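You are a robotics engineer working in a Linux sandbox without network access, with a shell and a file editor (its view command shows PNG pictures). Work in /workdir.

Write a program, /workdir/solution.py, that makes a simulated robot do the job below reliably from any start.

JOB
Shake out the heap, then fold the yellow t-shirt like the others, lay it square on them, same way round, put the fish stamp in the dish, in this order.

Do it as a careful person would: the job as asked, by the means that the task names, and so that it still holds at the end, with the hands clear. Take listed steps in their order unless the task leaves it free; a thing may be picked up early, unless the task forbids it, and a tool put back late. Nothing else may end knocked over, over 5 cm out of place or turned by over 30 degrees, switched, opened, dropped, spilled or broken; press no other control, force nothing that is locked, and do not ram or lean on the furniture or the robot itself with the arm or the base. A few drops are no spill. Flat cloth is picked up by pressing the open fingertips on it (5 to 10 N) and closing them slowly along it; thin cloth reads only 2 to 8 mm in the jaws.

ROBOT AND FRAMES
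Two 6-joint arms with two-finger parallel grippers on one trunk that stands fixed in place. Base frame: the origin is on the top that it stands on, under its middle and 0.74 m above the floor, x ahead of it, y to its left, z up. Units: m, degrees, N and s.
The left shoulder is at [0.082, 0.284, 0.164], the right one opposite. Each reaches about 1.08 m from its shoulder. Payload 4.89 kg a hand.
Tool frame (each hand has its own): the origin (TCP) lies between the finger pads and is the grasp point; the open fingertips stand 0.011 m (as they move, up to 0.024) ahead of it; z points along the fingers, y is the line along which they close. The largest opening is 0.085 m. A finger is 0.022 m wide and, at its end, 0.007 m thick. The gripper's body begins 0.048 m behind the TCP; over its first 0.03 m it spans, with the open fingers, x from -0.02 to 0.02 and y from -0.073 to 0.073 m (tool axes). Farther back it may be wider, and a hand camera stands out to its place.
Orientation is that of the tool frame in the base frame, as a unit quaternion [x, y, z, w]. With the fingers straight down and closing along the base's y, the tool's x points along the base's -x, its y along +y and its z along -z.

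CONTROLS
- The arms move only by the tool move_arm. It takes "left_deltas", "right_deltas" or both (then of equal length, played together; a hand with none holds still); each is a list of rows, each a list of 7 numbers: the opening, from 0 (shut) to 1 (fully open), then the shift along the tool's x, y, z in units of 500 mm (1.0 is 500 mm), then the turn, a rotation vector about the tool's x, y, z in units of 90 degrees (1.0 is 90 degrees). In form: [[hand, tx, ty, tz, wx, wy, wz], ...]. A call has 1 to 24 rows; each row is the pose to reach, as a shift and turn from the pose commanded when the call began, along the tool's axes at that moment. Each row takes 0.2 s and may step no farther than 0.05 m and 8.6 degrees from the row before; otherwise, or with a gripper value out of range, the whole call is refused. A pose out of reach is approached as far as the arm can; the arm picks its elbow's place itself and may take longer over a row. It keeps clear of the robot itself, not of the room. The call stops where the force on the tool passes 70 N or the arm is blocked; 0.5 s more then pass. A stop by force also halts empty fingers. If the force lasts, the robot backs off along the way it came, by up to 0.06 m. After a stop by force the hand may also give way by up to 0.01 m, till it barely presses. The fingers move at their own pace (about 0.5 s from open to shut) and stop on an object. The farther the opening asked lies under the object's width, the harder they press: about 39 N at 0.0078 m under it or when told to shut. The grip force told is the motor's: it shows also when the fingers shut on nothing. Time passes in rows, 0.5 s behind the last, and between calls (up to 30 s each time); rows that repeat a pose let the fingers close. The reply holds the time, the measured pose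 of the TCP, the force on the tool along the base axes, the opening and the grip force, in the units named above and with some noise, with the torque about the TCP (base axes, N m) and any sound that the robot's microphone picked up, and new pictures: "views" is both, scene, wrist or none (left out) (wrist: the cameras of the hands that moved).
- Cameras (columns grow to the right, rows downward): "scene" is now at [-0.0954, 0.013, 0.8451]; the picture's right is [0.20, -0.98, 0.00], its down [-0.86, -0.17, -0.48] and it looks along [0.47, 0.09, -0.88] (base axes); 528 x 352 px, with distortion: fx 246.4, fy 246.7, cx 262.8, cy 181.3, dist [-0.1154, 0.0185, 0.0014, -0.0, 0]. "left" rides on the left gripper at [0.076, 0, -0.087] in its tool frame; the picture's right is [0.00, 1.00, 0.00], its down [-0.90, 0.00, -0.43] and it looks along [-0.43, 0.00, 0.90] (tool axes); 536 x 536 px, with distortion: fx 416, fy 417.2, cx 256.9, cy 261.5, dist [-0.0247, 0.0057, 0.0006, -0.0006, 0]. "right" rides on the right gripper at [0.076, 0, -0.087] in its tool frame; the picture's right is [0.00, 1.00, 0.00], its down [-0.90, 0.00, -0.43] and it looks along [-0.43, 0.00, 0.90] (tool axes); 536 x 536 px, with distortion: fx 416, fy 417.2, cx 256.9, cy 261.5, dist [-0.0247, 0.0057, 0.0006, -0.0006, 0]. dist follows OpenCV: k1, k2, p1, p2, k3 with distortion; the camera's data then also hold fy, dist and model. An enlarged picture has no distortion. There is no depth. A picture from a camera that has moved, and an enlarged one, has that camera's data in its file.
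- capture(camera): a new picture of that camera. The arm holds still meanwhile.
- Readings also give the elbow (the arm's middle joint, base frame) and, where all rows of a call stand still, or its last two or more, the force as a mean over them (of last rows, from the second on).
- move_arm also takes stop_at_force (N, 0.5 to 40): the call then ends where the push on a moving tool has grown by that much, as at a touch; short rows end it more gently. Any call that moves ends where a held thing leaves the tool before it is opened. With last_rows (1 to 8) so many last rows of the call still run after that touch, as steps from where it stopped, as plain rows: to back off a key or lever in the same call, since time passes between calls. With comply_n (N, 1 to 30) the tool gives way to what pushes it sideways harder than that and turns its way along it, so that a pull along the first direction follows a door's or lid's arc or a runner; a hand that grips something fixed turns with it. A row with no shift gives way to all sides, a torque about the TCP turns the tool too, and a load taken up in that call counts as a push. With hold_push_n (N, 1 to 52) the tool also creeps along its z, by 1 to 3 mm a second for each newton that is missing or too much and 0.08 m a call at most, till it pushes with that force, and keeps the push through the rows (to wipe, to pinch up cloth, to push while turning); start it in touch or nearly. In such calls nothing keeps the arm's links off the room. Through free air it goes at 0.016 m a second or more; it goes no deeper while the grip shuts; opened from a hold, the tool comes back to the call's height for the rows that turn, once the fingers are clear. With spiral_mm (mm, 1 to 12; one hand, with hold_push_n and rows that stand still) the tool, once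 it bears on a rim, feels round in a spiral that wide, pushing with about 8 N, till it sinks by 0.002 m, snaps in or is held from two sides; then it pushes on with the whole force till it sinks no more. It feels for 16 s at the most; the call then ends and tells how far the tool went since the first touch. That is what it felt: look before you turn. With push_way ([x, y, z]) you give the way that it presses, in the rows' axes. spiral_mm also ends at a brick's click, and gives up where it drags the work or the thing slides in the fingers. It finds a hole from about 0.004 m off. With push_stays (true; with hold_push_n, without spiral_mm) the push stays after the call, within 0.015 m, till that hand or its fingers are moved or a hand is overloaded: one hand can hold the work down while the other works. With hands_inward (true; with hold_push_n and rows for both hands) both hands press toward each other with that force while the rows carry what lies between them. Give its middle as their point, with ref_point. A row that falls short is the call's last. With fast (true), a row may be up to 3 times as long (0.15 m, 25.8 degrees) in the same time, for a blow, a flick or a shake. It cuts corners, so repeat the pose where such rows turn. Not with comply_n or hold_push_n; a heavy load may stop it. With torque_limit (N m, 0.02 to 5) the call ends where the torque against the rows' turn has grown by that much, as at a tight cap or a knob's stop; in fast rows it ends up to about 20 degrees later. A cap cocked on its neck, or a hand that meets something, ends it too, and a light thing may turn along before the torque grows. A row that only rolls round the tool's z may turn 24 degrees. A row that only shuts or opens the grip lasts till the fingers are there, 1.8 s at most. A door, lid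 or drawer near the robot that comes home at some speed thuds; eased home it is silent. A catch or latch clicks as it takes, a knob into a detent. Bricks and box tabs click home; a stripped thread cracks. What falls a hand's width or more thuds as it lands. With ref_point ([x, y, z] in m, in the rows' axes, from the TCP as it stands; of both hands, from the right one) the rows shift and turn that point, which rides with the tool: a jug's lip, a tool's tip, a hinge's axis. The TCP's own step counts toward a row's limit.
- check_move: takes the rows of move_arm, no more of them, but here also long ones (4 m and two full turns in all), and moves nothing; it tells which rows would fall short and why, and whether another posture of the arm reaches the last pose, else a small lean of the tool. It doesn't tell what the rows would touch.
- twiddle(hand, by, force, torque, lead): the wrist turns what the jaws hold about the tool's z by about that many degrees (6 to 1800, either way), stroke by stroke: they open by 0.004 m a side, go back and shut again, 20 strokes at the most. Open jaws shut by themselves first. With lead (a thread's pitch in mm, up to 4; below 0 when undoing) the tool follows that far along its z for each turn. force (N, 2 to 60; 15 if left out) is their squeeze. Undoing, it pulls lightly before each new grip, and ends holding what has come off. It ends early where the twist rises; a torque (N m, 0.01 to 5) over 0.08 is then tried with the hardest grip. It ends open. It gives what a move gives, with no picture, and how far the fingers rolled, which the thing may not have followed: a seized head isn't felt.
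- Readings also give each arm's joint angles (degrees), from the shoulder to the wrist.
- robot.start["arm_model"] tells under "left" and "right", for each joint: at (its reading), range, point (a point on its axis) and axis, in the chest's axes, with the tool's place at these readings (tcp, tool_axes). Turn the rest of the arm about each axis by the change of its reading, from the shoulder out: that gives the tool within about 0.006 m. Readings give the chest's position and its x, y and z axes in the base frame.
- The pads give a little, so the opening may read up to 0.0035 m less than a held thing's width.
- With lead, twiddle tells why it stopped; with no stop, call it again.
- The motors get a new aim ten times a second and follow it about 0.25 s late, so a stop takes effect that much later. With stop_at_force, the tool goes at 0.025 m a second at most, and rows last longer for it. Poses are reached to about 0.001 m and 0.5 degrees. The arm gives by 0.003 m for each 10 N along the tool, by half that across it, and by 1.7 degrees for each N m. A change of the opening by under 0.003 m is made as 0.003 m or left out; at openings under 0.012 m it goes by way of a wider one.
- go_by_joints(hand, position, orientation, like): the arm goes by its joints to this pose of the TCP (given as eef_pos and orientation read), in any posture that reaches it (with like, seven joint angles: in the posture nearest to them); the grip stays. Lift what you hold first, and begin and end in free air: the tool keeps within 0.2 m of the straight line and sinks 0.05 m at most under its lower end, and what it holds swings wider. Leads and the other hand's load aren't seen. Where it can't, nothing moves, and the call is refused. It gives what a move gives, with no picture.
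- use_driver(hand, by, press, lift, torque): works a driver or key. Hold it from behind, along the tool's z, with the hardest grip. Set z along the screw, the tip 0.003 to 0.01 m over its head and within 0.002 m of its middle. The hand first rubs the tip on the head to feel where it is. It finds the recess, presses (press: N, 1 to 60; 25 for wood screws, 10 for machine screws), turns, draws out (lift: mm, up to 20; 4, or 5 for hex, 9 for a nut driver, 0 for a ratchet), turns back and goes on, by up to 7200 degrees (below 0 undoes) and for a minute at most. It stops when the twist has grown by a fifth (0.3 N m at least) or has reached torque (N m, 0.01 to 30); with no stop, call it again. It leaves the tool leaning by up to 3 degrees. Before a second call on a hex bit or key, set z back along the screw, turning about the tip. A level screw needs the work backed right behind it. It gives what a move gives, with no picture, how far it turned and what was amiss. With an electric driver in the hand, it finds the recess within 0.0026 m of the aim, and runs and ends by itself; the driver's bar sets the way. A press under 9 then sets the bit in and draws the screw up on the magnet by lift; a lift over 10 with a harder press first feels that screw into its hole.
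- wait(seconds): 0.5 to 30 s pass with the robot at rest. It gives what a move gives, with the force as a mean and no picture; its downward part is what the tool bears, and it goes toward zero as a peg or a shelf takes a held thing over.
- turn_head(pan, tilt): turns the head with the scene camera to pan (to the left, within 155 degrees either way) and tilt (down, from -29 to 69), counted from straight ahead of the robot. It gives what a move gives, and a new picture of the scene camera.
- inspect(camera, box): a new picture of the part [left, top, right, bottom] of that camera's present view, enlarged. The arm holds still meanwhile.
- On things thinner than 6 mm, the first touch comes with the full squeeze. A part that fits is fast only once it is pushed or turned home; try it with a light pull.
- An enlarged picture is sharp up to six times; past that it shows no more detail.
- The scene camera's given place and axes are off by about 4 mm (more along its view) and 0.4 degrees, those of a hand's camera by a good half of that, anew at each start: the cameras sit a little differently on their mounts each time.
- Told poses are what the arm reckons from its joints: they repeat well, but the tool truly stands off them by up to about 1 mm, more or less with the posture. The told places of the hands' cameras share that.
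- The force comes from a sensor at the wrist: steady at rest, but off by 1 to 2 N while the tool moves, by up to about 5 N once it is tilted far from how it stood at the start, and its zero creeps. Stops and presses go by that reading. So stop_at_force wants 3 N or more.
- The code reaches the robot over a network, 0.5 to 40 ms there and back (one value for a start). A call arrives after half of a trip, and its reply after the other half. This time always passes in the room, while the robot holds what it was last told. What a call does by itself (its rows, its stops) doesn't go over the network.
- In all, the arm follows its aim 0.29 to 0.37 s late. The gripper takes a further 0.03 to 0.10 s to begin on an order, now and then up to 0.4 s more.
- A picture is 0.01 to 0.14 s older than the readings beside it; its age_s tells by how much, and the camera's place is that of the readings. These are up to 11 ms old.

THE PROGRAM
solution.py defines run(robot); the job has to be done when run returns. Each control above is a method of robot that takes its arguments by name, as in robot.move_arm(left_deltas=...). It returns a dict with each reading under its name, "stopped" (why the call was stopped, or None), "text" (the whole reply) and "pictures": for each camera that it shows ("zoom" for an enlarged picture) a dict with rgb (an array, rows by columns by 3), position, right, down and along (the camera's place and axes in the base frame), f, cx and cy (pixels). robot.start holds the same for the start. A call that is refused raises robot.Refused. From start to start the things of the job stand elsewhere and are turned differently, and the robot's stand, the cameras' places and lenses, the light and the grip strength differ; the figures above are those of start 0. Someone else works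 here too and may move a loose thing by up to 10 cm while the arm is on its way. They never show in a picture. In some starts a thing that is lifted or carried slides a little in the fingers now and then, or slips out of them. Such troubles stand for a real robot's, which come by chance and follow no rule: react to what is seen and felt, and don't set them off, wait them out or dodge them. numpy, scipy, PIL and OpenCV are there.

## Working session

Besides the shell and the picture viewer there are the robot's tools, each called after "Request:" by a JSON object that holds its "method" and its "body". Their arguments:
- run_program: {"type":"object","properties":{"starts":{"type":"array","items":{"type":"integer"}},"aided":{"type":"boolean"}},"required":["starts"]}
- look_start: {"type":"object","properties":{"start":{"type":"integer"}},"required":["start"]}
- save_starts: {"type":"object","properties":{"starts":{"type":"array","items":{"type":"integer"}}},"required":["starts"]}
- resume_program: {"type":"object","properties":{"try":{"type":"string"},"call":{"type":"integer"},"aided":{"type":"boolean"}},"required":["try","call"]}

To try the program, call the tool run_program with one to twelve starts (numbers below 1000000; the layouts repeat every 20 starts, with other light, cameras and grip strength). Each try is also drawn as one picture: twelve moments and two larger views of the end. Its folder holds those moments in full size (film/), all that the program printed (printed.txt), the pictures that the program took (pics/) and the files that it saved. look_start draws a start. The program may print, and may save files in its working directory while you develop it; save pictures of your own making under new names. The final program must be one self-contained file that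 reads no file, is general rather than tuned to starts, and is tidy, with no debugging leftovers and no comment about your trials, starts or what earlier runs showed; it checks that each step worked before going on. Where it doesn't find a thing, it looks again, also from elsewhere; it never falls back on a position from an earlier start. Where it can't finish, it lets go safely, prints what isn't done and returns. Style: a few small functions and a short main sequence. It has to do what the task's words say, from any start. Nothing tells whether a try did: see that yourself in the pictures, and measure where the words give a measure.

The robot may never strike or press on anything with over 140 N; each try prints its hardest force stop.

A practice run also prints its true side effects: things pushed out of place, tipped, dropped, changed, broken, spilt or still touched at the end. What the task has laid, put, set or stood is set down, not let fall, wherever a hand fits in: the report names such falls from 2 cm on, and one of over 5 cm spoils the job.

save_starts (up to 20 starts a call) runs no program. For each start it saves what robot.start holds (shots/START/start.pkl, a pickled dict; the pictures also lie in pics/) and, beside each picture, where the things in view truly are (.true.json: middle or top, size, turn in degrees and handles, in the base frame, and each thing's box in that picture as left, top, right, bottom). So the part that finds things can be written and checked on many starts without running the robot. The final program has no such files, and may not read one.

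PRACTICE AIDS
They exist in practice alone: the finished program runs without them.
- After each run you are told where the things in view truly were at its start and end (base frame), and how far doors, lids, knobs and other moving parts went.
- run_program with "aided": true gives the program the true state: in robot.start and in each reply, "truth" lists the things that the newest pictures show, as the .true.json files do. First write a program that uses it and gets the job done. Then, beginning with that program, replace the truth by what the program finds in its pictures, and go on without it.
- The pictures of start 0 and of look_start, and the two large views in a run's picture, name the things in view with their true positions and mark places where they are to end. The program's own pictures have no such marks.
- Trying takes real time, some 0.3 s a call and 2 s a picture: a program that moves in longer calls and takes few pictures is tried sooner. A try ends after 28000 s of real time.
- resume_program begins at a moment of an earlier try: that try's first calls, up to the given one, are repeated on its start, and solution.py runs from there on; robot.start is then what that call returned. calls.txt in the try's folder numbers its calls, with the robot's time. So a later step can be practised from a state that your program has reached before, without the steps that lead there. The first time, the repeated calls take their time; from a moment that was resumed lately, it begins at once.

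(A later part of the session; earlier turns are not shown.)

```bash
cd /workdir && ls -la . dev runs && cat dev/sol.py
```

```text
.:
total 48
drwxr-xr-x  7 agent agent  4096 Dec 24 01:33 .
drwxr-xr-x 22 root  root   4096 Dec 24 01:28 ..
drwxr-xr-x  2 agent agent  4096 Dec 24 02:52 dev
drwxr-xr-x  2 agent agent  4096 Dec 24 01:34 pics
drwxr-xr-x 62 agent agent  4096 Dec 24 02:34 runs
drwxr-xr-x 22 agent agent  4096 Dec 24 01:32 shots
-rw-r--r--  1 agent agent 18339 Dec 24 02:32 solution.py
drwxr-xr-x  3 agent agent  4096 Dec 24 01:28 start0

dev:
total 144
drwxr-xr-x 2 agent agent  4096 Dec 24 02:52 .
drwxr-xr-x 7 agent agent  4096 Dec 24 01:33 ..
-rw-r--r-- 1 agent agent  1186 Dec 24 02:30 c1.py
-rw-r--r-- 1 agent agent  1072 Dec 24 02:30 c2.py
-rw-r--r-- 1 agent agent   588 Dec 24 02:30 c3.py
-rw-r--r-- 1 agent agent  1498 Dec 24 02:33 c4.py
-rw-r--r-- 1 agent agent   454 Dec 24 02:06 d6.py
-rw-r--r-- 1 agent agent  2048 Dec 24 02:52 d7.py
-rw-r--r-- 1 agent agent  2165 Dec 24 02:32 dbg.py
-rw-r--r-- 1 agent agent  3128 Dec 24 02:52 dry.py
-rw-r--r-- 1 agent agent   950 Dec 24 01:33 e1.py
-rw-r--r-- 1 agent agent   794 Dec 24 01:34 e2.py
-rw-r--r-- 1 agent agent   972 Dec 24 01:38 e3.py
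-rw-r--r-- 1 agent agent  3340 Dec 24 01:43 e4.py
-rw-r--r-- 1 agent agent  2251 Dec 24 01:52 e5.py
-rw-r--r-- 1 agent agent  4350 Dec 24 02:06 e6.py
-rw-r--r-- 1 agent agent   282 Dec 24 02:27 e7.py
-rw-r--r-- 1 agent agent  1023 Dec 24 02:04 kin.py
-rw-r--r-- 1 agent agent   752 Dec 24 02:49 lg.py
-rw-r--r-- 1 agent agent  7758 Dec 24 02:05 lib.py
-rw-r--r-- 1 agent agent    64 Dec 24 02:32 mk.sh
-rw-r--r-- 1 agent agent   752 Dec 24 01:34 mos.py
-rw-r--r-- 1 agent agent   994 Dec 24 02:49 show.py
-rw-r--r-- 1 agent agent 17891 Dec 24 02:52 sol.py
-rw-r--r-- 1 agent agent 15865 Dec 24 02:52 sol_tuck.py
-rw-r--r-- 1 agent agent   260 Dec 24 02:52 var.py
-rw-r--r-- 1 agent agent  1098 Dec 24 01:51 vis.py

runs:
total 248
drwxr-xr-x 62 agent agent 4096 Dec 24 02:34 .
drwxr-xr-x  7 agent agent 4096 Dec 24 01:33 ..
drwxr-xr-x  4 agent agent 4096 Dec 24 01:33 002_start0
drwxr-xr-x  4 agent agent 4096 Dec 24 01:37 003_start0
drwxr-xr-x  4 agent agent 4096 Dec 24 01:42 004_start0
drwxr-xr-x  4 agent agent 4096 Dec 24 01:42 004_start1
drwxr-xr-x  4 agent agent 4096 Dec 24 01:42 004_start2
drwxr-xr-x  4 agent agent 4096 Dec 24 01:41 004_start3
drwxr-xr-x  4 agent agent 4096 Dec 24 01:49 005_start0
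drwxr-xr-x  4 agent agent 4096 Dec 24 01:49 005_start1
drwxr-xr-x  4 agent agent 4096 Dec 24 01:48 005_start10
drwxr-xr-x  4 agent agent 4096 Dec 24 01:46 005_start11
drwxr-xr-x  4 agent agent 4096 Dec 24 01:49 005_start2
drwxr-xr-x  4 agent agent 4096 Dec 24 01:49 005_start3
drwxr-xr-x  4 agent agent 4096 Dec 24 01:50 005_start4
drwxr-xr-x  4 agent agent 4096 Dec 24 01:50 005_start5
drwxr-xr-x  4 agent agent 4096 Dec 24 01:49 005_start6
drwxr-xr-x  4 agent agent 4096 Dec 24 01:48 005_start7
drwxr-xr-x  4 agent agent 4096 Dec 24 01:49 005_start8
drwxr-xr-x  4 agent agent 4096 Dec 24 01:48 005_start9
drwxr-xr-x  4 agent agent 4096 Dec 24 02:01 006_start0
drwxr-xr-x  4 agent agent 4096 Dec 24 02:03 006_start1
drwxr-xr-x  4 agent agent 4096 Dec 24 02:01 006_start2
drwxr-xr-x  4 agent agent 4096 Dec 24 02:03 006_start3
drwxr-xr-x  4 agent agent 4096 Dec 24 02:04 006_start4
drwxr-xr-x  4 agent agent 4096 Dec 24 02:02 006_start5
drwxr-xr-x  4 agent agent 4096 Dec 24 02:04 006_start6
drwxr-xr-x  4 agent agent 4096 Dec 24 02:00 006_start7
drwxr-xr-x  4 agent agent 4096 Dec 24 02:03 006_start8
drwxr-xr-x  4 agent agent 4096 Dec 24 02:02 006_start9
drwxr-xr-x  4 agent agent 4096 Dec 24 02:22 007_start0
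drwxr-xr-x  4 agent agent 4096 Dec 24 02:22 007_start1
drwxr-xr-x  4 agent agent 4096 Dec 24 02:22 007_start2
drwxr-xr-x  4 agent agent 4096 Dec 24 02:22 007_start3
drwxr-xr-x  4 agent agent 4096 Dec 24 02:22 007_start4
drwxr-xr-x  4 agent agent 4096 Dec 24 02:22 007_start6
drwxr-xr-x  4 agent agent 4096 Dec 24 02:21 007_start7
drwxr-xr-x  4 agent agent 4096 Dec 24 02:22 007_start9
drwxr-xr-x  4 agent agent 4096 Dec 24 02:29 008_start12
drwxr-xr-x  4 agent agent 4096 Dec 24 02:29 008_start13
drwxr-xr-x  4 agent agent 4096 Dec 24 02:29 008_start14
drwxr-xr-x  4 agent agent 4096 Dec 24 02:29 008_start15
drwxr-xr-x  4 agent agent 4096 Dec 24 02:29 008_start16
drwxr-xr-x  4 agent agent 4096 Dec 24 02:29 008_start17
drwxr-xr-x  4 agent agent 4096 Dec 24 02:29 008_start18
drwxr-xr-x  4 agent agent 4096 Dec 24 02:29 008_start19
drwxr-xr-x  4 agent agent 4096 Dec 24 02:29 008_start22
drwxr-xr-x  4 agent agent 4096 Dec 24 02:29 008_start23
drwxr-xr-x  4 agent agent 4096 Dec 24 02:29 008_start27
drwxr-xr-x  4 agent agent 4096 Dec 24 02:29 008_start28
drwxr-xr-x  4 agent agent 4096 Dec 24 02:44 009_start0
drwxr-xr-x  4 agent agent 4096 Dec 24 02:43 009_start1
drwxr-xr-x  4 agent agent 4096 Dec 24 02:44 009_start10
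drwxr-xr-x  4 agent agent 4096 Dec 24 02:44 009_start11
drwxr-xr-x  4 agent agent 4096 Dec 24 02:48 009_start2
drwxr-xr-x  4 agent agent 4096 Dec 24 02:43 009_start3
drwxr-xr-x  4 agent agent 4096 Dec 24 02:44 009_start4
drwxr-xr-x  4 agent agent 4096 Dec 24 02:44 009_start5
drwxr-xr-x  4 agent agent 4096 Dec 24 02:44 009_start6
drwxr-xr-x  4 agent agent 4096 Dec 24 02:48 009_start7
drwxr-xr-x  4 agent agent 4096 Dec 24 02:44 009_start8
drwxr-xr-x  4 agent agent 4096 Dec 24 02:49 009_start9
"""Shake out the yellow t-shirt, fold it onto its pile and put the fish stamp in the dish."""
import cv2
import numpy as np
from scipy import ndimage
from scipy.spatial.transform import Rotation as Rot

HANDS = ("left", "right")
FINGER = 0.024      # shut fingertips ahead of the TCP
WRIST = 0.266       # wrist behind the fingertips
CELL = 0.002        # cell size of the maps
GRID = np.stack(np.meshgrid(np.arange(0.05, 0.72, CELL), np.arange(-0.5, 0.66, CELL), indexing="ij"), -1)
SIDE_IN, SIDE_OPEN, SIDE_TRAIL, SH_IN, SH_TO, CARRY_IN, CARRY_OPEN, CARRY_TRAIL, WIPE = 0.003, 0.35, 25, 0.005, 0.04, 0.012, 0.55, 6, 0.0


class Failed(Exception):
    """A step did not work."""


# Geometry

def unit(v):
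    return np.asarray(v, float) / np.linalg.norm(v)


def heading(v):
    return np.degrees(np.arctan2(v[1], v[0]))


def axes(v):
    """Rows: the direction of v and the direction to its left."""
    x, y = unit(v)
    return np.array([[x, y], [-y, x]])


def span(points, along):
    """Right and left edge of a shape, cut across at the given first coordinate."""
    cut = points[abs(points[:, 0] - along) < 0.004, 1]
    return np.array([cut.min(), cut.max()]) if len(cut) else np.zeros(2)


def attitude(turn=0, trail=0, lean=0, spin=0):
    """Fingers down, spun about themselves, tipped to the left by lean and ahead by trail, then turned."""
    return Rot.from_euler("ZYX", [turn, -trail, lean], degrees=True) * Rot.from_euler("ZY", [spin, 180], degrees=True)


def pair(middle, z, width, turn=0, trail=0, leans=(0, 0), grip=None):
    """Both hands side by side, leaning toward each other, their jaws closing across the line between them."""
    half = Rot.from_euler("z", turn, degrees=True).apply([0, width / 2, 0])
    return {hand: ([*middle, z] + side * half, attitude(turn, trail, -side * lean, -90 * side), grip)
            for hand, side, lean in zip(HANDS, (1, -1), leans)}


def pair_at(left, right, z=0, **options):
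    return pair((left + right) / 2, z, np.linalg.norm(left - right), heading(left - right) - 90, **options)


# Motion

class Arms:
    """Moves the hands through waypoints {hand: (fingertip, rotation, opening)}; None keeps a value."""

    def __init__(self, robot):
        self.robot, self.state = robot, robot.start
        self.base = {h: np.array(robot.start["arm_model"][h]["point"][0]) for h in HANDS}
        self.pose = {h: (*self.measured(h), 1.0) for h in HANDS}

    def measured(self, hand):
        rot = Rot.from_quat(self.state[hand + "_orientation"])
        return self.state[hand + "_eef_pos"] + rot.apply([0, 0, FINGER]), rot

    def gap(self, hand):
        return self.state[hand + "_finger_gap"]

    def track(self, hand, start, goal, count):
        """TCP poses along a leg. Near its own base the wrist leans out, to keep the elbow off the wall."""
        t = np.linspace(0, 1, count + 1)[:, None]
        tips = (1 - t) * start[0] + t * goal[0]
        middle = -40 if hand == "left" else 40
        ends = (Rot.concatenate([start[1], goal[1]]) * attitude(middle).inv()).as_euler("XYZ")
        rots = Rot.from_euler("XYZ", (1 - t) * ends[0] + t * ends[1]) * attitude(middle)
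        wrists = tips - rots.apply([0, 0, WRIST]) - self.base[hand]
        radius = np.hypot(wrists[:, :1], wrists[:, 1:2])
        lack = np.maximum(np.interp(wrists[:, 2:], [0.27, 0.41, 0.5], [0.26, 0.35, 0.38]) - radius, 0)
        rots = Rot.from_rotvec(np.cross([0, 0, 1], wrists) / radius * lack / WRIST) * rots
        return tips - rots.apply([0, 0, FINGER]), rots, (1 - t) * start[2] + t * goal[2]

    def go(self, *ways, step=0.045, **options):
        hands = [h for h in HANDS if any(h in way for way in ways)]
        legs = {h: [] for h in hands}
        for way in ways:
            goal = {h: [new if new is not None else old for new, old in zip(way.get(h, [None] * 3), self.pose[h])]
                    for h in hands}
            count = 1
            for h in hands:
                places, rots, _ = self.track(h, self.pose[h], goal[h], 30)
                pace = np.maximum(np.linalg.norm(np.diff(places, axis=0), axis=1) / step,
                                  np.degrees((rots[:-1].inv() * rots[1:]).magnitude()) / 8)
                count = max(count, int(np.ceil(30 * pace.max())))
            for h in hands:
                first = 1 if legs[h] else 0
                legs[h].append([part[first:] for part in self.track(h, self.pose[h], goal[h], count)])
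                self.pose[h] = goal[h]
        self.play({h: [join(parts) for join, parts in zip((np.vstack, Rot.concatenate, np.vstack), zip(*legs[h]))]
                   for h in hands}, options)

    def play(self, tracks, options):
        """Send the tracks as rows; fail where an arm is stopped or falls short."""
        length = len(next(iter(tracks.values()))[0]) - 1
        for first in range(0, length, 24):
            last = min(first + 24, length)
            rows = {}
            for hand, (places, rots, grips) in tracks.items():
                back, part = rots[first].inv(), slice(first + 1, last + 1)
                rows[hand + "_deltas"] = np.hstack([grips[part].clip(0, 1), back.apply(places[part] - places[first]) / 0.5,
                                                    (back * rots[part]).as_rotvec(degrees=True) / 90]).tolist()
            self.state = self.robot.move_arm(**rows, **options)
            short = any(np.linalg.norm(tracks[h][0][last] - self.state[h + "_eef_pos"]) > 0.012 for h in tracks)
            if short or self.state["stopped"]:
                self.pose.update({h: (*self.measured(h), tracks[h][2][first, 0]) for h in tracks})
                if "stop_at_force" in options:
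                    return
                raise Failed(self.state["stopped"] or "a pose was out of reach")

    def shifted(self, shift=(0, 0, 0), back=0.0, grip=None):
        """Waypoint with both hands shifted, and drawn back along their fingers."""
        return {h: (tip + np.array(shift) - rot.apply([0, 0, back]), None, grip) for h, (tip, rot, _) in self.pose.items()}


def check_hold(arms):
    if min(arms.gap(h) for h in HANDS) < 0.0008:
        raise Failed("a hand does not hold the shirt")


def pinch(arms, spots, opening=0.45):
    """Press the open fingertips on the cloth and close them along the table."""
    def way(z, grip):
        return {h: (tip + [0, 0, z + 0.009 * abs(rot.apply([1, 0, 0])[2])], rot, grip) for h, (tip, rot, _) in spots.items()}
    arms.go(way(0.1, opening), way(0.02, opening), way(0.008, opening), *[way(-0.0012, opening)] * 2, *[way(0, 0)] * 3)
    check_hold(arms)


def let_go(arms):
    arms.go(arms.shifted(grip=0.35), arms.shifted(back=0.02), arms.shifted((0, 0, 0.06), back=0.04))


# Vision

def pixels(picture, points):
    ray = points - picture["position"]
    x, y = (ray @ picture[axis] / (ray @ picture["along"]) for axis in ("right", "down"))
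    k1, k2 = picture["dist"][:2]
    r = x * x + y * y
    bend = 1 + k1 * r + k2 * r * r
    return np.float32(picture["cx"] + picture["f"] * x * bend), np.float32(picture["cy"] + picture["fy"] * y * bend)


def warmth(rgb):
    """How yellow each pixel is: the table reads 0, the board -0.2, wood 0.25 and the shirts over 0.55."""
    smooth = cv2.GaussianBlur(np.float32(rgb), (0, 0), 0.8) + 4
    value = np.log(smooth[..., 1] / smooth[..., 2])
    grey = value[(value > 0.02) & (value < 0.22)]
    return value - (np.median(grey) if len(grey) else 0.1)


def patches(mask):
    """The patches of a map, holes filled, as arrays of points, the largest first."""
    labels, count = ndimage.label(ndimage.binary_fill_holes(ndimage.binary_opening(mask)))
    return sorted((GRID[labels == k + 1] for k in range(count)), key=len, reverse=True)


def survey(arms, hand, z=0.0):
    """Raise both hands clear and map the warmth at height z: by the right camera the table, by the left the board."""
    way = {"left": ([0.36, 0.38, 0.40], attitude(trail=-18), 1), "right": ([0.42, -0.1, 0.47], attitude(trail=-17), 1)}
    if any(np.linalg.norm(arms.pose[h][0] - np.array(way[h][0])) > 0.001 for h in HANDS):
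        arms.go(way, way)
    picture = arms.robot.capture(camera=hand)["pictures"][hand]
    u, v = pixels(picture, np.insert(GRID, 2, z, axis=2))
    return cv2.remap(warmth(picture["rgb"]), u, v, cv2.INTER_LINEAR)


def find_cloth(arms, hand, z=0.0):
    """Points of the largest yellow thing in view, and of the print on it."""
    yellow = survey(arms, hand, z) > 0.42
    found = patches(yellow)
    if not found or len(found[0]) * CELL ** 2 < 0.01:
        raise Failed("no yellow cloth is in view")
    cells = tuple(np.rint((found[0] - GRID[0, 0]) / CELL).astype(int).T)
    return found[0], found[0][~yellow[cells]]


def hull(points, tolerance=0.002):
    return np.float64(cv2.approxPolyDP(cv2.convexHull(np.float32(points)), tolerance, True)[:, 0])


def find_hem(cloth):
    """Middle, width and inward axes of the hem: a straight edge between two square corners."""
    corners, best = hull(cloth, 0.012), (0.02, None)
    for a, b in zip(corners, np.roll(corners, 1, axis=0)):
        if np.linalg.norm(b - a) < 0.15:
            continue
        frame = axes([b[1] - a[1], a[0] - b[0]])
        local = (cloth - a) @ frame.T
        sides = np.array([span(local, depth) for depth in (0.025, 0.05, 0.08, 0.11)])
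        across = np.linspace(sides[0, 0] + 0.015, sides[0, 1] - 0.015, 12)
        depth = np.array([span(local[:, ::-1], v)[0] for v in across])
        line = np.polyval(np.polyfit(across, depth, 1), across)
        widths = sides[:, 1] - sides[:, 0]
        flaw = max(np.ptp(depth - line), np.ptp(widths) / 2, np.ptp(sides.mean(1)) / 2)
        if 0.27 < widths[0] < 0.35 and flaw < best[0]:
            best = flaw, a + np.c_[line, across][[0, -1]] @ frame
    return best[1]


def print_faces_robot(arms, middle):
    """Whether the head camera sees the print on the shirt that hangs over the given place."""
    scene = arms.robot.turn_head(pan=0, tilt=55)["pictures"]["scene"]
    u, v = pixels(scene, np.array([[middle[0], middle[1] + y, z] for y in (-0.22, 0.22) for z in (-0.05, 0.45)]))
    box = [int(u.min()), max(int(v.min()), 0), int(u.max()), int(v.max())]
    yellow = warmth(arms.robot.inspect(camera="scene", box=box)["pictures"]["zoom"]["rgb"]) > 0.42
    shirt = ndimage.binary_fill_holes(ndimage.binary_opening(yellow, iterations=2))
    return (shirt & ~yellow).sum() > 0.008 * shirt.sum()


# The shirt

def shake(arms):
    up, down = arms.shifted((0, 0, 0.07)), arms.shifted()
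    arms.go(*[up, up, down, down] * 2, step=0.14, fast=True)
    check_hold(arms)


def spread(arms, cloth, edge, border):
    """Take the cloth by its two farthest tips, stretch and shake it, and draw it in over the table's edge."""
    tips = hull(cloth)
    apart = np.linalg.norm(tips[:, None] - tips, axis=2)
    left, right = sorted(tips[list(np.unravel_index(apart.argmax(), apart.shape))], key=lambda tip: -tip[1])
    inward = 0.02 * unit(right - left)
    pinch(arms, pair_at(left + inward, right - inward))
    y = border - 0.26
    arms.go(arms.shifted((0, 0, 0.15)), pair((edge - 0.06, y), 0.36, apart.max() - 0.05))
    arms.go(pair((edge - 0.06, y), 0.36, 0.56), stop_at_force=3)
    width = np.linalg.norm(arms.pose["left"][0] - arms.pose["right"][0]) - 0.02
    arms.go(pair((edge - 0.02, y), 0.36, width))
    shake(arms)
    arms.go(pair((edge + 0.07, y), 0.31, width), pair((edge + 0.05, y), 0.125, width),
            pair((edge - 0.08, y), 0.037, width, trail=-20), pair((edge - 0.32, y), 0.02, width, trail=-30))
    let_go(arms)


def lay_flat(arms, hem, edge, border):
    """Hang the shirt from its hem, shake it and lay it print down along the table, the hem toward the board."""
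    left, right = sorted(hem, key=lambda corner: -corner[1])
    pinch(arms, pair_at(left, right))
    width, x, end = np.linalg.norm(left - right) - 0.003, edge - 0.2, border - 0.05
    arms.go(pair((edge - 0.14, -0.08), 0.23, width), pair((edge - 0.15, -0.07), 0.45, width))
    shake(arms)
    way = -1 if print_faces_robot(arms, (edge - 0.15, -0.07)) else 1

    def along(behind, z, trail):
        return pair((x, end - behind), z, width, 90 * way, -way * trail, (-trail / 3, 0)[::way])
    arms.go(pair((edge - 0.13, -0.08), 0.45, width, 45 * way, -25 * way), along(0.32, 0.45, 50), along(0.46, 0.435, 60),
            along(0.40, 0.375, 60), along(0.22, 0.185, 45), along(0.065, 0.038, 25), along(0.03, 0.02, 14), along(0, 0.006, 8))
    check_hold(arms)
    let_go(arms)


def side_line(cloth, axis, side, length):
    """A point on one long edge, level with the hem, and axes that lead from there along the edge to the shoulder."""
    frame = axes(axis)
    local = cloth @ frame.T
    hem = local[:, 0].min()
    depths = np.linspace(0.04, length, 12)
    slope, offset = np.polyfit(depths, [span(local, hem + d)[(side + 1) // 2] for d in depths], 1)
    return np.array([hem, offset]) @ frame, axes(np.array([1, slope]) @ frame)


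def fold_over(arms, spots, goals, opening, z, trail, leans=(0, 0)):
    """Pinch two spots, left hand first, and carry them over in an arc to their goals."""
    pinch(arms, pair_at(*spots, leans=leans), opening)
    radii = np.linalg.norm(goals - spots, axis=1) / 2

    def way(done, rise):
        poses = pair_at(*(spots + done * (goals - spots)), z * done, trail=trail * done, leans=leans)
        return {h: (tip + [0, 0, rise * radius], rot, None) for (h, (tip, rot, _)), radius in zip(poses.items(), radii)}
    arms.go(way(0.18, 0.55), way(0.5, 0.85), way(0.82, 0.55), way(1, 0), step=0.03)
    check_hold(arms)
    let_go(arms)


def fold_side(arms, cloth, side, keep, length, edge):
    """Fold hem corner and sleeve over, so that the width `keep` is left from the opposite edge."""
    origin, frame = side_line(cloth, (0, -1), -side, length)
    frame[1] *= side
    local = (cloth[cloth[:, 0] < edge - 0.01] - origin) @ frame.T
    outer = span(local, 0.04)[1]
    corner = [span(local[:, ::-1], outer - 0.015)[0] + 0.015, outer - SIDE_IN]
    top = local[local[:, 0] > 0.25]
    sleeve = top[np.argmax(top @ [0.4, 1])] - [0.004, SIDE_IN + 0.006]
    spots = np.array([corner, sleeve])
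    goals = np.c_[spots[:, 0], 2 * (keep + 0.003 + SIDE_OPEN * 0.085) - spots[:, 1]]
    fold_over(arms, origin + spots @ frame, origin + goals @ frame, SIDE_OPEN, 0.01, side * SIDE_TRAIL)


def strip_frame(cloth, length):
    """The middle of the end nearest the board, axes that lead from there along the cloth, and the cloth in them."""
    (a, first), (b, second) = (side_line(cloth, (0, -1), side, length) for side in (1, -1))
    origin, frame = (a + b) / 2, axes(first[0] + second[0])
    return origin, frame, (cloth - origin) @ frame.T


def fold_in_half(arms, cloth):
    """Bring the shoulders down onto the hem."""
    origin, frame, local = strip_frame(cloth, 0.35)
    across = (span(local, 0.36) + [0.018, -0.018])[::-1]
    ends = np.array([span(local[:, ::-1], v) for v in across])
    hem = np.array([span(local[:, ::-1], v * 0.8)[0] for v in across])
    spots, goals = np.c_[ends[:, 1] - SH_IN, across], np.c_[hem + SH_TO, across - across.mean()]
    fold_over(arms, origin + spots @ frame, origin + goals @ frame, 0.45, 0.015, 35, (15, 10))


def find_pile(arms):
    """The middle of the top shirt's folded end, and axes that lead from its collar to that end."""
    cloth, fish = find_cloth(arms, "left", 0.04)
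    box = cv2.boxPoints(cv2.minAreaRect(np.float32(cloth)))
    axis = max(box[1] - box[0], box[2] - box[1], key=np.linalg.norm)
    frame = axes(axis * np.sign((fish.mean(0) - box.mean(0)) @ axis))
    local = cloth @ frame.T
    end = local[:, 0].max()
    return np.array([end, span(local, end - 0.1).mean()]) @ frame, frame


def stack(arms, cloth, end, goal):
    """Lift the folded shirt by all layers of its shoulders and lay it on the pile, the folded end first."""
    origin, frame, local = strip_frame(cloth, 0.17)
    across = (span(local, 0.05) + [0.02, -0.02])[::-1]
    depth = np.mean([span(local[:, ::-1], v)[0] for v in across]) + CARRY_IN
    pinch(arms, pair_at(*(origin + [depth, v] @ frame for v in across), trail=CARRY_TRAIL, leans=(12, 16)), CARRY_OPEN)
    width, length = np.ptp(across), span(local[:, ::-1], 0)[1] - depth - CARRY_OPEN * 0.0425

    def before(far, z, trail):
        return pair(end - far * goal[0], z, width, heading(goal[0]), trail, (5, 22))
    arms.go(arms.shifted((*frame[0] * 0.12, 0.2)), pair((0.45, 0.12), 0.28, width, -45, 10, (10, 22)), before(-0.025, length + 0.1, 25))
    check_hold(arms)
    arms.go(before(-0.02, length + 0.065, 25), before(length / 2, length / 2 + 0.05, 0), before(length, 0.058, -30), step=0.025)
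    check_hold(arms)
    if WIPE:
        arms.go(arms.shifted(grip=0.4), arms.shifted((*goal[0] * -WIPE, 0.015)), step=0.015)
    let_go(arms)


def find_room(arms):
    """The table's far edge (x) and the board's near border (y)."""
    board = patches(survey(arms, "left", 0.009) < -0.1)
    if not board:
        raise Failed("the board is not in view")
    floor = (survey(arms, "right") > 0.14)[:, 100:300].mean(1) > 0.9
    return GRID[floor.argmax(), 0, 0], board[0][:, 1].min()


def fold_shirt(arms, first=0):
    edge, border = find_room(arms)
    if first <= 0:
        spread(arms, find_cloth(arms, "right")[0], edge, border)
    if first <= 1:
        lay_flat(arms, find_hem(find_cloth(arms, "right")[0]), edge, border)
    if first <= 2:
        fold_side(arms, find_cloth(arms, "right")[0], 1, 0.161 + 0.093, 0.2, edge)
    if first <= 3:
        fold_side(arms, find_cloth(arms, "right", 0.005)[0], -1, 0.186, 0.35, edge)
    if first <= 4:
        fold_in_half(arms, find_cloth(arms, "right", 0.005)[0])
    if first <= 5:
        stack(arms, find_cloth(arms, "right", 0.015)[0], *find_pile(arms))
    find_pile(arms)


FIRST = 0


def run(robot):
    arms = Arms(robot)
    fold_shirt(arms, FIRST)
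```

```bash
cd /workdir && cat dev/mk.sh dev/dbg.py dev/var.py dev/d7.py dev/lg.py dev/show.py
```

```text
cd /workdir; cat dev/sol.py dev/dbg.py dev/var.py > solution.py

# ---- development only
import time, builtins, traceback
T0=time.time(); LOG=open("log.txt","w"); CUR={}
def log(*a): builtins.print(*a,file=LOG,flush=True)
KEYS=np.array([[0.5925, 0.368, 0.356], [0.5849, 0.3002, 0.3402], [0.539, 0.1542, 0.3299], [0.5659, 0.2053, 0.2687], [0.63, 0.4463, 0.2833], [0.5842, 0.4032, 0.3228], [0.5423, 0.1434, 0.3475], [0.6403, 0.1749, 0.2736], [0.6218, 0.3712, 0.2891], [0.529, 0.1879, 0.2899], [0.5383, 0.2965, 0.2851], [0.4969, 0.2593, 0.3627], [0.6328, 0.3057, 0.3308], [0.6107, 0.3185, 0.3215], [0.4802, 0.2905, 0.3116], [0.5863, 0.3525, 0.3269], [0.5221, 0.2037, 0.372], [0.5274, 0.1904, 0.3638], [0.6138, 0.2161, 0.3083], [0.6173, 0.3657, 0.3213]])
class Spy:
    def __init__(s,r):
        s.r=r; s.start=dict(r.start); s.Refused=r.Refused; s.n=0
        s.start.setdefault("arm_model",{h:{"point":[[0.06,y,0]]} for h,y in zip(HANDS,(0.42,-0.42))})
    def __getattr__(s,k):
        def f(**kw):
            o=getattr(s.r,k)(**kw); s.n+=1
            names=[x.name for x in traceback.extract_stack() if x.name in globals() and x.name not in("run","fold_shirt","main")]
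            t=[t for t in o.get("truth",[]) if t["name"]=="yellow t-shirt"]
            odd=[l for l in o["text"].split("\n") if l and not l.startswith(("left_","right_","chest","head","clock")) and "joints allow" not in l] if k=="move_arm" else []
            log(s.n,"/".join(names),k if k!="move_arm" else "",f"t{o.get('clock')} r{time.time()-T0:.0f}",
                *[f"|{o[h+'_eef_pos']} F{o[h+'_force']} g{o[h+'_finger_gap']*1e3:.1f}/{o[h+'_grasp_force']:.0f}" for h in HANDS if h+"_eef_pos" in o],
                *([f"TRUE {t[0]['own_corners']} {t[0]['neck']} {t[0]['lies_open']} {t[0]['top_z']}"] if t else []),*(["!!",o.get("stopped"),odd] if odd or o.get("stopped") else []))
            return o
        return f
main=run
def run(robot):
    d=np.linalg.norm(KEYS-robot.start.get("left_eef_pos",[0,0,0]),axis=1); v=int(d.argmin()) if d.min()<0.004 else -1
    P=vary(v); globals().update(P); log("VAR",v,{k:x for k,x in P.items() if not callable(x)})
    try: main(Spy(robot))
    except Exception: log("!! EXC",traceback.format_exc()[-700:])
def vary(v):
    P={}
    P["CARRY_IN"],P["CARRY_OPEN"],P["CARRY_TRAIL"]=[(0.012,0.55,6),(0.005,0.45,8),(0.018,0.7,5),(0.022,0.45,0)][v%4]
    P["WIPE"]=[0,0.025][v//4%2]
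    P["SIDE_IN"],P["SIDE_OPEN"]=[(0.003,0.35),(0.006,0.28),(0.0,0.45)][v%3]
    return P
"""dry run with drawn shapes: d7.py start way [quiet]"""
import sys; sys.path.insert(0,'/workdir/dev')
from dry import *; import json,glob,traceback,cv2,sol
def shape(poly,c,ang):
    P=np.array(poly)@sol.axes([np.cos(np.radians(ang)),np.sin(np.radians(ang))])+c; m=np.zeros(sol.GRID.shape[:2],np.uint8)
    cv2.fillPoly(m,[np.int32(((P-sol.GRID[0,0])/sol.CELL)[:,::-1])],1); return sol.GRID[m>0]
SIDE=[(0,0.161),(0.245,0.161),(0.24,0.2),(0.32,0.231),(0.39,0.14),(0.43,0.053),(0.417,0)]; FOLD=[(0,0.093),(0.405,0.093),(0.43,0.053),(0.417,0)]
mir=lambda a,b:a+[(u,-v) for u,v in b[::-1]]
class D(Dry):
    def move_arm(s,**kw):
        for h in ('left','right'):
            if h+'_deltas' in kw:
                r=np.vstack([np.zeros(7),kw[h+'_deltas']]); m=3 if kw.get('fast') else 1; q=Rot.from_rotvec(r[:,4:]*90,degrees=True)
                assert np.linalg.norm(np.diff(r[:,1:4],axis=0),axis=1).max()*0.5<=0.05*m and np.degrees((q[:-1].inv()*q[1:]).magnitude()).max()<=8.6*m
                if 'stop_at_force' in kw: kw[h+'_deltas']=[list(r[-1]*0.67)]
        return Dry.move_arm(s,**kw)
def dry(k,face):
    T=json.load(open(f'/workdir/shots/{k}/pics/000_scene.true.json'))['things']; b=[t for t in T if t['name']=='shirt board'][0]; a=np.radians(b['yaw']-90)
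    F=sol.axes([np.cos(a),np.sin(a)]); border=min((b['centre'][:2]+np.array([u,-0.185])@F)[1] for u in(-.15,.15)); hem=np.array([0.37,border-0.03])
    S=[shape([(0.125,0),(0,0.09),(-0.125,0),(0,-0.09)],(0.43,-0.105),-60),shape(mir(SIDE[:2],SIDE[:2]),(0.52,border-0.26),180),shape(mir(SIDE,SIDE),hem,-90),shape(mir(FOLD,SIDE),hem+[0.01,0],-90),shape(mir(FOLD,FOLD),hem,-90),
       shape(mir([(0,0),(0,0.05),(0.02,0.093),(0.22,0.093)],[(0,0.05),(0.02,0.093),(0.22,0.093)]),hem,-90)]
    sol.find_room=lambda a:(0.57,border); sol.find_cloth=lambda *a:(S.pop(0),[]); sol.print_faces_robot=lambda *a:face
    sol.find_pile=lambda a:(b['centre'][:2]+np.array([0.116,0.068])@F,F)
    r=D(k,lambda:[]); sol.run(r); return r
if __name__=='__main__': dry(int(sys.argv[1]),int(sys.argv[2]))
import sys,re,glob
for f in sorted(glob.glob(f'/workdir/runs/{sys.argv[1]}*/log.txt'),key=lambda f:(f[14:17],int(re.search(r'start(\d+)',f)[1]))):
    print('##',f.split('/')[-2],end=' '); txt=open(f).read(); body,_,exc=txt.partition('!! EXC')
    for l in body.split('\n'):
        if l.startswith(('VAR','NOTE')): print(l.replace("'",""),end='; '); continue
        g=re.findall(r' g([\d.]+)/(\d+)',l)
        if g and l.split()[1].endswith('pinch') and float(g[0][0])<20: print(l.split()[0],l.split()[1].split('/')[-2],'/'.join(x[0] for x in g),end='; ')
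        if '!!' in l and 'as was asked' not in l: print(l.split()[0],l.split()[1],l[l.index('!!'):][:230],end='; ')
    print(re.findall(r' r(\d+)',body)[-1:],exc.strip().split('\n')[-1][:200])
"""show.py RUN 'r2,r3,l-1' cols width [starts]"""
from vis import *; from mos import mosaic; import glob,sys,re
ims=[]
for d in sorted(glob.glob(f'/workdir/runs/{sys.argv[1]}*'),key=lambda d:(d[14:17],int(re.search(r'start(\d+)',d)[1]))):
    k=re.search(r'start(\d+)',d)[1]
    if len(sys.argv)>5 and k not in sys.argv[5].split(','): continue
    for w in sys.argv[2].split(','):
        fs=[f for f in sorted(glob.glob(d+'/pics/*_'+{'r':'right','l':'left','z':'zoom','s':'scene'}[w[0].lower()]+'.png')) if '/000_' not in f]
        try: fs=eval('fs[%s]'%w[1:])
        except IndexError: continue
        for f in ([fs] if isinstance(fs,str) else fs):
            im=top(load(f),x=(0.66,0.12),y=(0.2,-0.38),res=0.001) if w[0]=='r' else top(load(f),z=0.06,x=(0.54,0.18),y=(0.62,0.233),res=0.000667) if w[0]=='l' else cv2.imread(f)
            cv2.putText(im,k+':'+f.split('/')[-1][:3],(5,30),0,1,(255,0,0),2); ims.append(im)
mosaic(ims,'/workdir/pics/m.png',int(sys.argv[3]),int(sys.argv[4]))
```

```bash
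cd /workdir && cat dev/dry.py dev/kin.py dev/vis.py dev/mos.py dev/c4.py; python3 dev/d7.py 0 0; python3 dev/d7.py 8 1; cat shots/0/pics/000_scene.true.json | head -c 3500
```

```text
"""Dry-run robot: kinematics only, reports the margins of every call."""
import numpy as np, pickle, sys, runpy, os, builtins
from scipy.spatial.transform import Rotation as Rot
os.chdir('/tmp')
L=runpy.run_path('/workdir/dev/lib.py'); skeleton=L['skeleton']
def un(v): return v/np.linalg.norm(v)
def pts(h,sk,pos,rot):
    sh,ue,el,w1,P,W=sk[:6]; base=np.array([0.06,0.42 if h=='left' else -0.42,0.164]); n=un(base-sh); a5=un(W-P); z=rot.apply([0,0,1]); T=lambda *v:pos+rot.apply(v)
    caps=[(base-[0,0,0.12],base+[0,0,0.02],0.06),(sh-0.02*n,sh+0.1*n,0.06),(sh,ue,0.05),(ue-0.01*n,ue+0.11*n,0.055),(el,w1,0.04),(w1-0.02*n,P,0.04),(P-0.02*a5,W,0.04),(W-0.02*z,W+0.14*z,0.04),
      (T(0,-0.04,-0.07),T(0,0.04,-0.07),0.025),(T(0,0,-0.07),T(0,0,0.01),0.014),(T(0.04,0,-0.11),T(0.08,0,-0.1),0.025)]
    t=np.linspace(0,1,12)[:,None]
    return np.vstack([a*(1-t)+b*t for a,b,r in caps]),np.repeat([c[2] for c in caps],12)
def j6(sk,rot):
    a5=un(sk[5]-sk[4]); return np.degrees(np.arccos(np.clip(-a5@rot.apply([1,0,0]),-1,1)))
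def margins(pose):
    S={h:skeleton(h,*pose[h]) for h in pose}; P={h:pts(h,S[h][0],*pose[h]) for h in S}
    dist=lambda a,b:(np.linalg.norm(a[0][:,None]-b[0][None],axis=2)-a[1][:,None]-b[1][None]).min()
    return dict(wall=min(S[h][0][1:3,0].min() for h in S)+0.15, reach=0.817-max(S[h][1] for h in S), sing=min(S[h][2] for h in S)/10,
        arms=dist(P['left'],P['right']), own=min(dist((P[h][0][:36],P[h][1][:36]),(P[h][0][60:],P[h][1][60:])) for h in S),
        mast=min((np.hypot(P[h][0][:,0],P[h][0][:,1])-P[h][1]).min()-0.035 for h in S), table=min((P[h][0][:,2]-P[h][1])[np.r_[60:96,131]].min() for h in S),
        j6=min(175-j6(S[h][0],pose[h][1]) for h in S)/500)
class Dry:
    class Refused(Exception): pass
    def __init__(s,k,truth):
        s.start=pickle.load(open(f'/workdir/shots/{k}/start.pkl','rb')); s.truth=truth; s.n=0; s.rec=[]
        s.pose={h:(np.array(s.start[h+'_eef_pos']),Rot.from_quat(s.start[h+'_orientation'])) for h in('left','right')}; s.t=0
        s.start=s.reply()
    def reply(s):
        d=dict(s.start); d['clock']=s.t; d['pictures']={**d['pictures'],'zoom':d['pictures']['scene']}; d['truth']=s.truth()
        for h,(p,r) in s.pose.items(): d[h+'_eef_pos']=list(p); d[h+'_orientation']=list(r.as_quat())
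        return d
    def move_arm(s,**kw):
        p0=dict(s.pose); rows={h:kw[h+'_deltas'] for h in p0 if h+'_deltas' in kw}; ms=[]
        for i in range(len(next(iter(rows.values())))):
            for h in rows:
                r=np.array(rows[h][i]); s.pose[h]=(p0[h][0]+p0[h][1].apply(r[1:4]*0.5),p0[h][1]*Rot.from_rotvec(r[4:]*90,degrees=True))
            ms.append(margins(s.pose)); s.rec.append((s.n+1,dict(s.pose))); s.t+=0.2
        s.t+=0.7; s.n+=1
        f=sys._getframe(); 
        while f.f_code.co_name in('move_arm','play','go','move','f'): f=f.f_back
        builtins.print(s.n,f.f_code.co_name,f.f_lineno,f't{s.t:.0f}',' '.join(f"{k} {min(m[k] for m in ms):.3f}@{np.argmin([m[k] for m in ms])}" for k in ms[0] if min(m[k] for m in ms)<0.035))
        return s.reply()
    def __getattr__(s,k): return lambda **kw: s.reply()
import numpy as np, pickle
from scipy.spatial.transform import Rotation as Rot
from scipy.optimize import least_squares
M=pickle.load(open('/workdir/shots/0/start.pkl','rb'))['arm_model']
def fk(h,q):
    m=M[h]; R=Rot.identity(); t=np.zeros(3); pts=[]
    for i in range(7):
        p=np.array(m['point'][i]); pts.append(R.apply(p)+t)
        r=Rot.from_rotvec(np.array(m['axis'][i])*np.radians(q[i]-m['at'][i]))
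        t=R.apply(p-r.apply(p))+t; R=R*r
    pts.append(R.apply(m['tcp'])+t)
    return np.array(pts)+[0,0,0.164], R*Rot.from_matrix(np.array(m['tool_axes']).T)
def ik(h,pos,rot,q0=None):
    def f(q):
        p,r=fk(h,q); return np.r_[p[-1]-pos,0.3*(r*rot.inv()).as_rotvec(),q[2]]
    s=least_squares(f,M[h]['at'] if q0 is None else q0); return s.x,s.cost
DOWN = Rot.from_quat([0, 1, 0, 0])
def down(yaw=0.0, lean=0.0, lean_to=0.0):
    a = np.radians(lean_to); axis = np.array([np.sin(a), -np.cos(a), 0.0])
    return Rot.from_rotvec(np.radians(lean) * axis) * Rot.from_euler("z", yaw, degrees=True) * DOWN
import numpy as np, cv2, json
def load(f):
    p=json.load(open(f[:-4]+'.json')); p={k:(np.array(v) if isinstance(v,list) else v) for k,v in p.items()}
    p['rgb']=cv2.imread(f)[:,:,::-1].copy(); return p
def project(p,pts):
    d=np.asarray(pts,float)-p['position']; z=d@p['along']; x=d@p['right']/z; y=d@p['down']/z
    k1,k2,p1,p2,k3=p.get('dist',np.zeros(5)); r=x*x+y*y; s=1+r*(k1+r*(k2+r*k3))
    u=x*s+2*p1*x*y+p2*(r+2*x*x); v=y*s+p1*(r+2*y*y)+2*p2*x*y
    return np.stack([p['cx']+p['f']*u,p['cy']+p.get('fy',p['f'])*v],-1)
def top(p,z=0.0,x=(0.65,-0.05),y=(0.65,-0.55),res=0.001,grid=True):
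    X,Y=np.meshgrid(np.arange(x[0],x[1],-res),np.arange(y[0],y[1],-res),indexing='ij')
    uv=project(p,np.stack([X,Y,X*0+z],-1)).astype(np.float32)
    im=cv2.remap(p['rgb'],uv[...,0],uv[...,1],cv2.INTER_LINEAR)[:,:,::-1].copy()
    if grid:
        for gx in np.arange(-0.1,0.8,0.1):
            for gy in np.arange(-0.6,0.7,0.1):
                cv2.drawMarker(im,(int(round((y[0]-gy)/res)),int(round((x[0]-gx)/res))),(0,0,255) if abs(gy)>0.01 and abs(gx)>0.01 else (255,0,0),0,7)
    return im
import sys,cv2,numpy as np,glob,os
def mosaic(files,out,cols=4,w=480):
    ims=[]
    for f in files:
        im=cv2.imread(f) if isinstance(f,str) else f
        im=cv2.resize(im,(w,int(im.shape[0]*w/im.shape[1])),interpolation=cv2.INTER_AREA)
        if isinstance(f,str): cv2.putText(im,os.path.basename(f)[:-4],(3,16),0,0.55,(0,0,255),2)
        ims.append(im)
    rows=[]
    for i in range(0,len(ims),cols):
        r=ims[i:i+cols]; h=max(x.shape[0] for x in r)
        r=[np.pad(x,((0,h-x.shape[0]),(0,0),(0,0))) for x in r]+[np.zeros((h,w,3),np.uint8)]*(cols-len(r))
        rows.append(np.hstack(r))
    cv2.imwrite(out,np.vstack(rows))
if __name__=='__main__':
    mosaic(sys.argv[3:],'/workdir/pics/m.png',int(sys.argv[1]),int(sys.argv[2]))
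import sys; sys.path.insert(0,'/workdir/dev')
import sol,glob,json; from sol import *; from vis import load
np.set_printoptions(precision=3,suppress=True)
def fix(f):
    p=load(f); p.setdefault('dist',np.zeros(5)); p.setdefault('fy',p['f']); return p
def sv(f,hand,z=0.0):
    p=fix(f); u,v=pixels(p,np.insert(GRID,2,z,axis=2)); return cv2.remap(warmth(p['rgb']),u,v,cv2.INTER_LINEAR)
sol.survey=sv
if __name__=='__main__':
  for d in sorted(glob.glob('/workdir/runs/007_*')):
    Z=sorted(glob.glob(d+'/pics/*zoom.png')); c,f=find_cloth(Z[0],'r'); h=find_hem(c)
    y=warmth(fix(Z[1])['rgb'])>0.42; s=ndimage.binary_fill_holes(ndimage.binary_opening(y,iterations=2))
    c2,f2=find_cloth(Z[2],'r'); col,fr=shirt_frame(c2,(0,1)); c3,_=find_cloth(Z[4],'r'); col3,fr3=shirt_frame(c3,(0,1))
    print(d[-2:],None if h is None else h.ravel(),round((s&~y).sum()/s.sum(),4),len(c2)*4e-6//1e-3,len(f2),col,round(heading(fr[0])),col3,round(heading(fr3[0])))
  for d in sorted(glob.glob('/workdir/runs/008_*')):
    k=int(d.split('start')[1]); T=json.load(open(f'/workdir/shots/{k%20}/pics/000_scene.true.json'))['things']; t=[t for t in T if t['name'].startswith('folded') and t['centre'][2]>0.03]
    e,fr=find_pile(d+'/pics/001_left.png')
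    fl=(sv(d+'/pics/001_right.png','r')>0.14)[:,100:300].mean(1)>0.9
    print(k,e,round(heading(fr[0]),1),t and ((e-t[0]['centre'][:2])@fr.T,t[0]['yaw']-90),GRID[fl.argmax(),0,0].round(3),patches(sv(d+'/pics/001_left.png','l',0.009)<-0.1)[0][:,1].min().round(3))
1 pinch 138 t6 
2 spread 240 t8 
3 spread 241 t9 
4 spread 243 t10 
5 shake 228 t12 
6 spread 245 t17 
7 let_go 143 t18 
8 pinch 138 t21 wall 0.027@3
9 lay_flat 255 t24 
10 shake 228 t27 
11 lay_flat 261 t32 arms 0.034@17
12 lay_flat 261 t35 
13 let_go 143 t36 wall 0.015@3
14 pinch 138 t41 
15 fold_over 285 t43 
16 let_go 143 t45 
17 pinch 138 t48 wall -0.001@6
18 fold_over 285 t51 wall 0.004@2
19 let_go 143 t53 
20 pinch 138 t58 wall 0.032@13 own 0.033@17
21 fold_over 285 t63 wall 0.019@4 j6 -0.009@18
22 let_go 143 t64 j6 -0.004@0
23 pinch 138 t67 j6 -0.010@0
24 stack 342 t72 j6 0.028@0
25 stack 344 t75 
26 let_go 143 t76 
1 pinch 138 t6 
2 spread 240 t8 
3 spread 241 t9 
4 spread 243 t10 
5 shake 228 t12 
6 spread 245 t17 
7 let_go 143 t18 
8 pinch 138 t21 wall 0.024@3
9 lay_flat 255 t24 
10 shake 228 t27 
11 lay_flat 261 t32 wall 0.031@6
12 lay_flat 261 t35 j6 0.020@11
13 let_go 143 t37 j6 0.018@3
14 pinch 138 t41 j6 0.035@0
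15 fold_over 285 t44 
16 let_go 143 t45 
17 pinch 138 t49 wall 0.001@6
18 fold_over 285 t52 wall 0.005@2
19 let_go 143 t53 
20 pinch 138 t58 wall 0.027@13 own 0.031@17
21 fold_over 285 t63 wall 0.020@4 mast 0.032@19 j6 -0.009@17
22 let_go 143 t65 mast 0.030@1 j6 0.001@0
23 pinch 138 t68 j6 -0.006@0
24 stack 342 t72 j6 0.025@0
25 stack 344 t76 
26 let_go 143 t77 
{"time_s": 0.0, "things": [{"name": "yellow t-shirt", "centre": [0.433, -0.096, 0.032], "corners": [[0.531, -0.14, 0.002], [0.362, 0.004, 0.004], [0.332, -0.045, 0.004], [0.481, -0.213, 0.008]], "top_z": 0.111, "own_corners": [[0.354, -0.1, 0.001], [0.426, -0.091, 0.001], [0.482, -0.194, 0.001], [0.378, -0.019, 0.001]], "lies_open": 0.21, "neck": [0.517, -0.118, 0.005], "box": [287, 150, 344, 197]}, {"name": "fish stamp", "centre": [0.276, 0.21, 0.023], "size": [0.05, 0.03, 0.027], "yaw": 90.0, "tilt": 0, "foot_top_z": [0.009, 0.036], "box": [221, 188, 237, 200]}, {"name": "dish", "top": [0.416, 0.21, 0.013], "size": [0.062, 0.077], "yaw": 90.0}, {"name": "folded yellow t-shirt", "centre": [0.371, 0.415, 0.04], "size": [0.189, 0.229, 0.021], "yaw": 91.0, "tilt": 0, "foot_top_z": [0.03, 0.051], "box": [162, 138, 212, 188]}, {"name": "folded yellow t-shirt", "centre": [0.361, 0.411, 0.019], "size": [0.189, 0.229, 0.021], "yaw": 89.0, "tilt": 0, "foot_top_z": [0.007, 0.031], "box": [175, 147, 214, 192]}, {"name": "dish", "centre": [0.416, 0.21, 0.017], "size": [0.07, 0.085, 0.016], "yaw": 90.0, "tilt": 0, "foot_top_z": [0.009, 0.025], "box": [227, 153, 249, 174]}, {"name": "shirt board", "centre": [0.366, 0.345, 0.005], "size": [0.37, 0.3, 0.009], "yaw": 90.0, "tilt": 0, "foot_top_z": [0.0, 0.009], "box": [163, 134, 256, 213]}]}
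```

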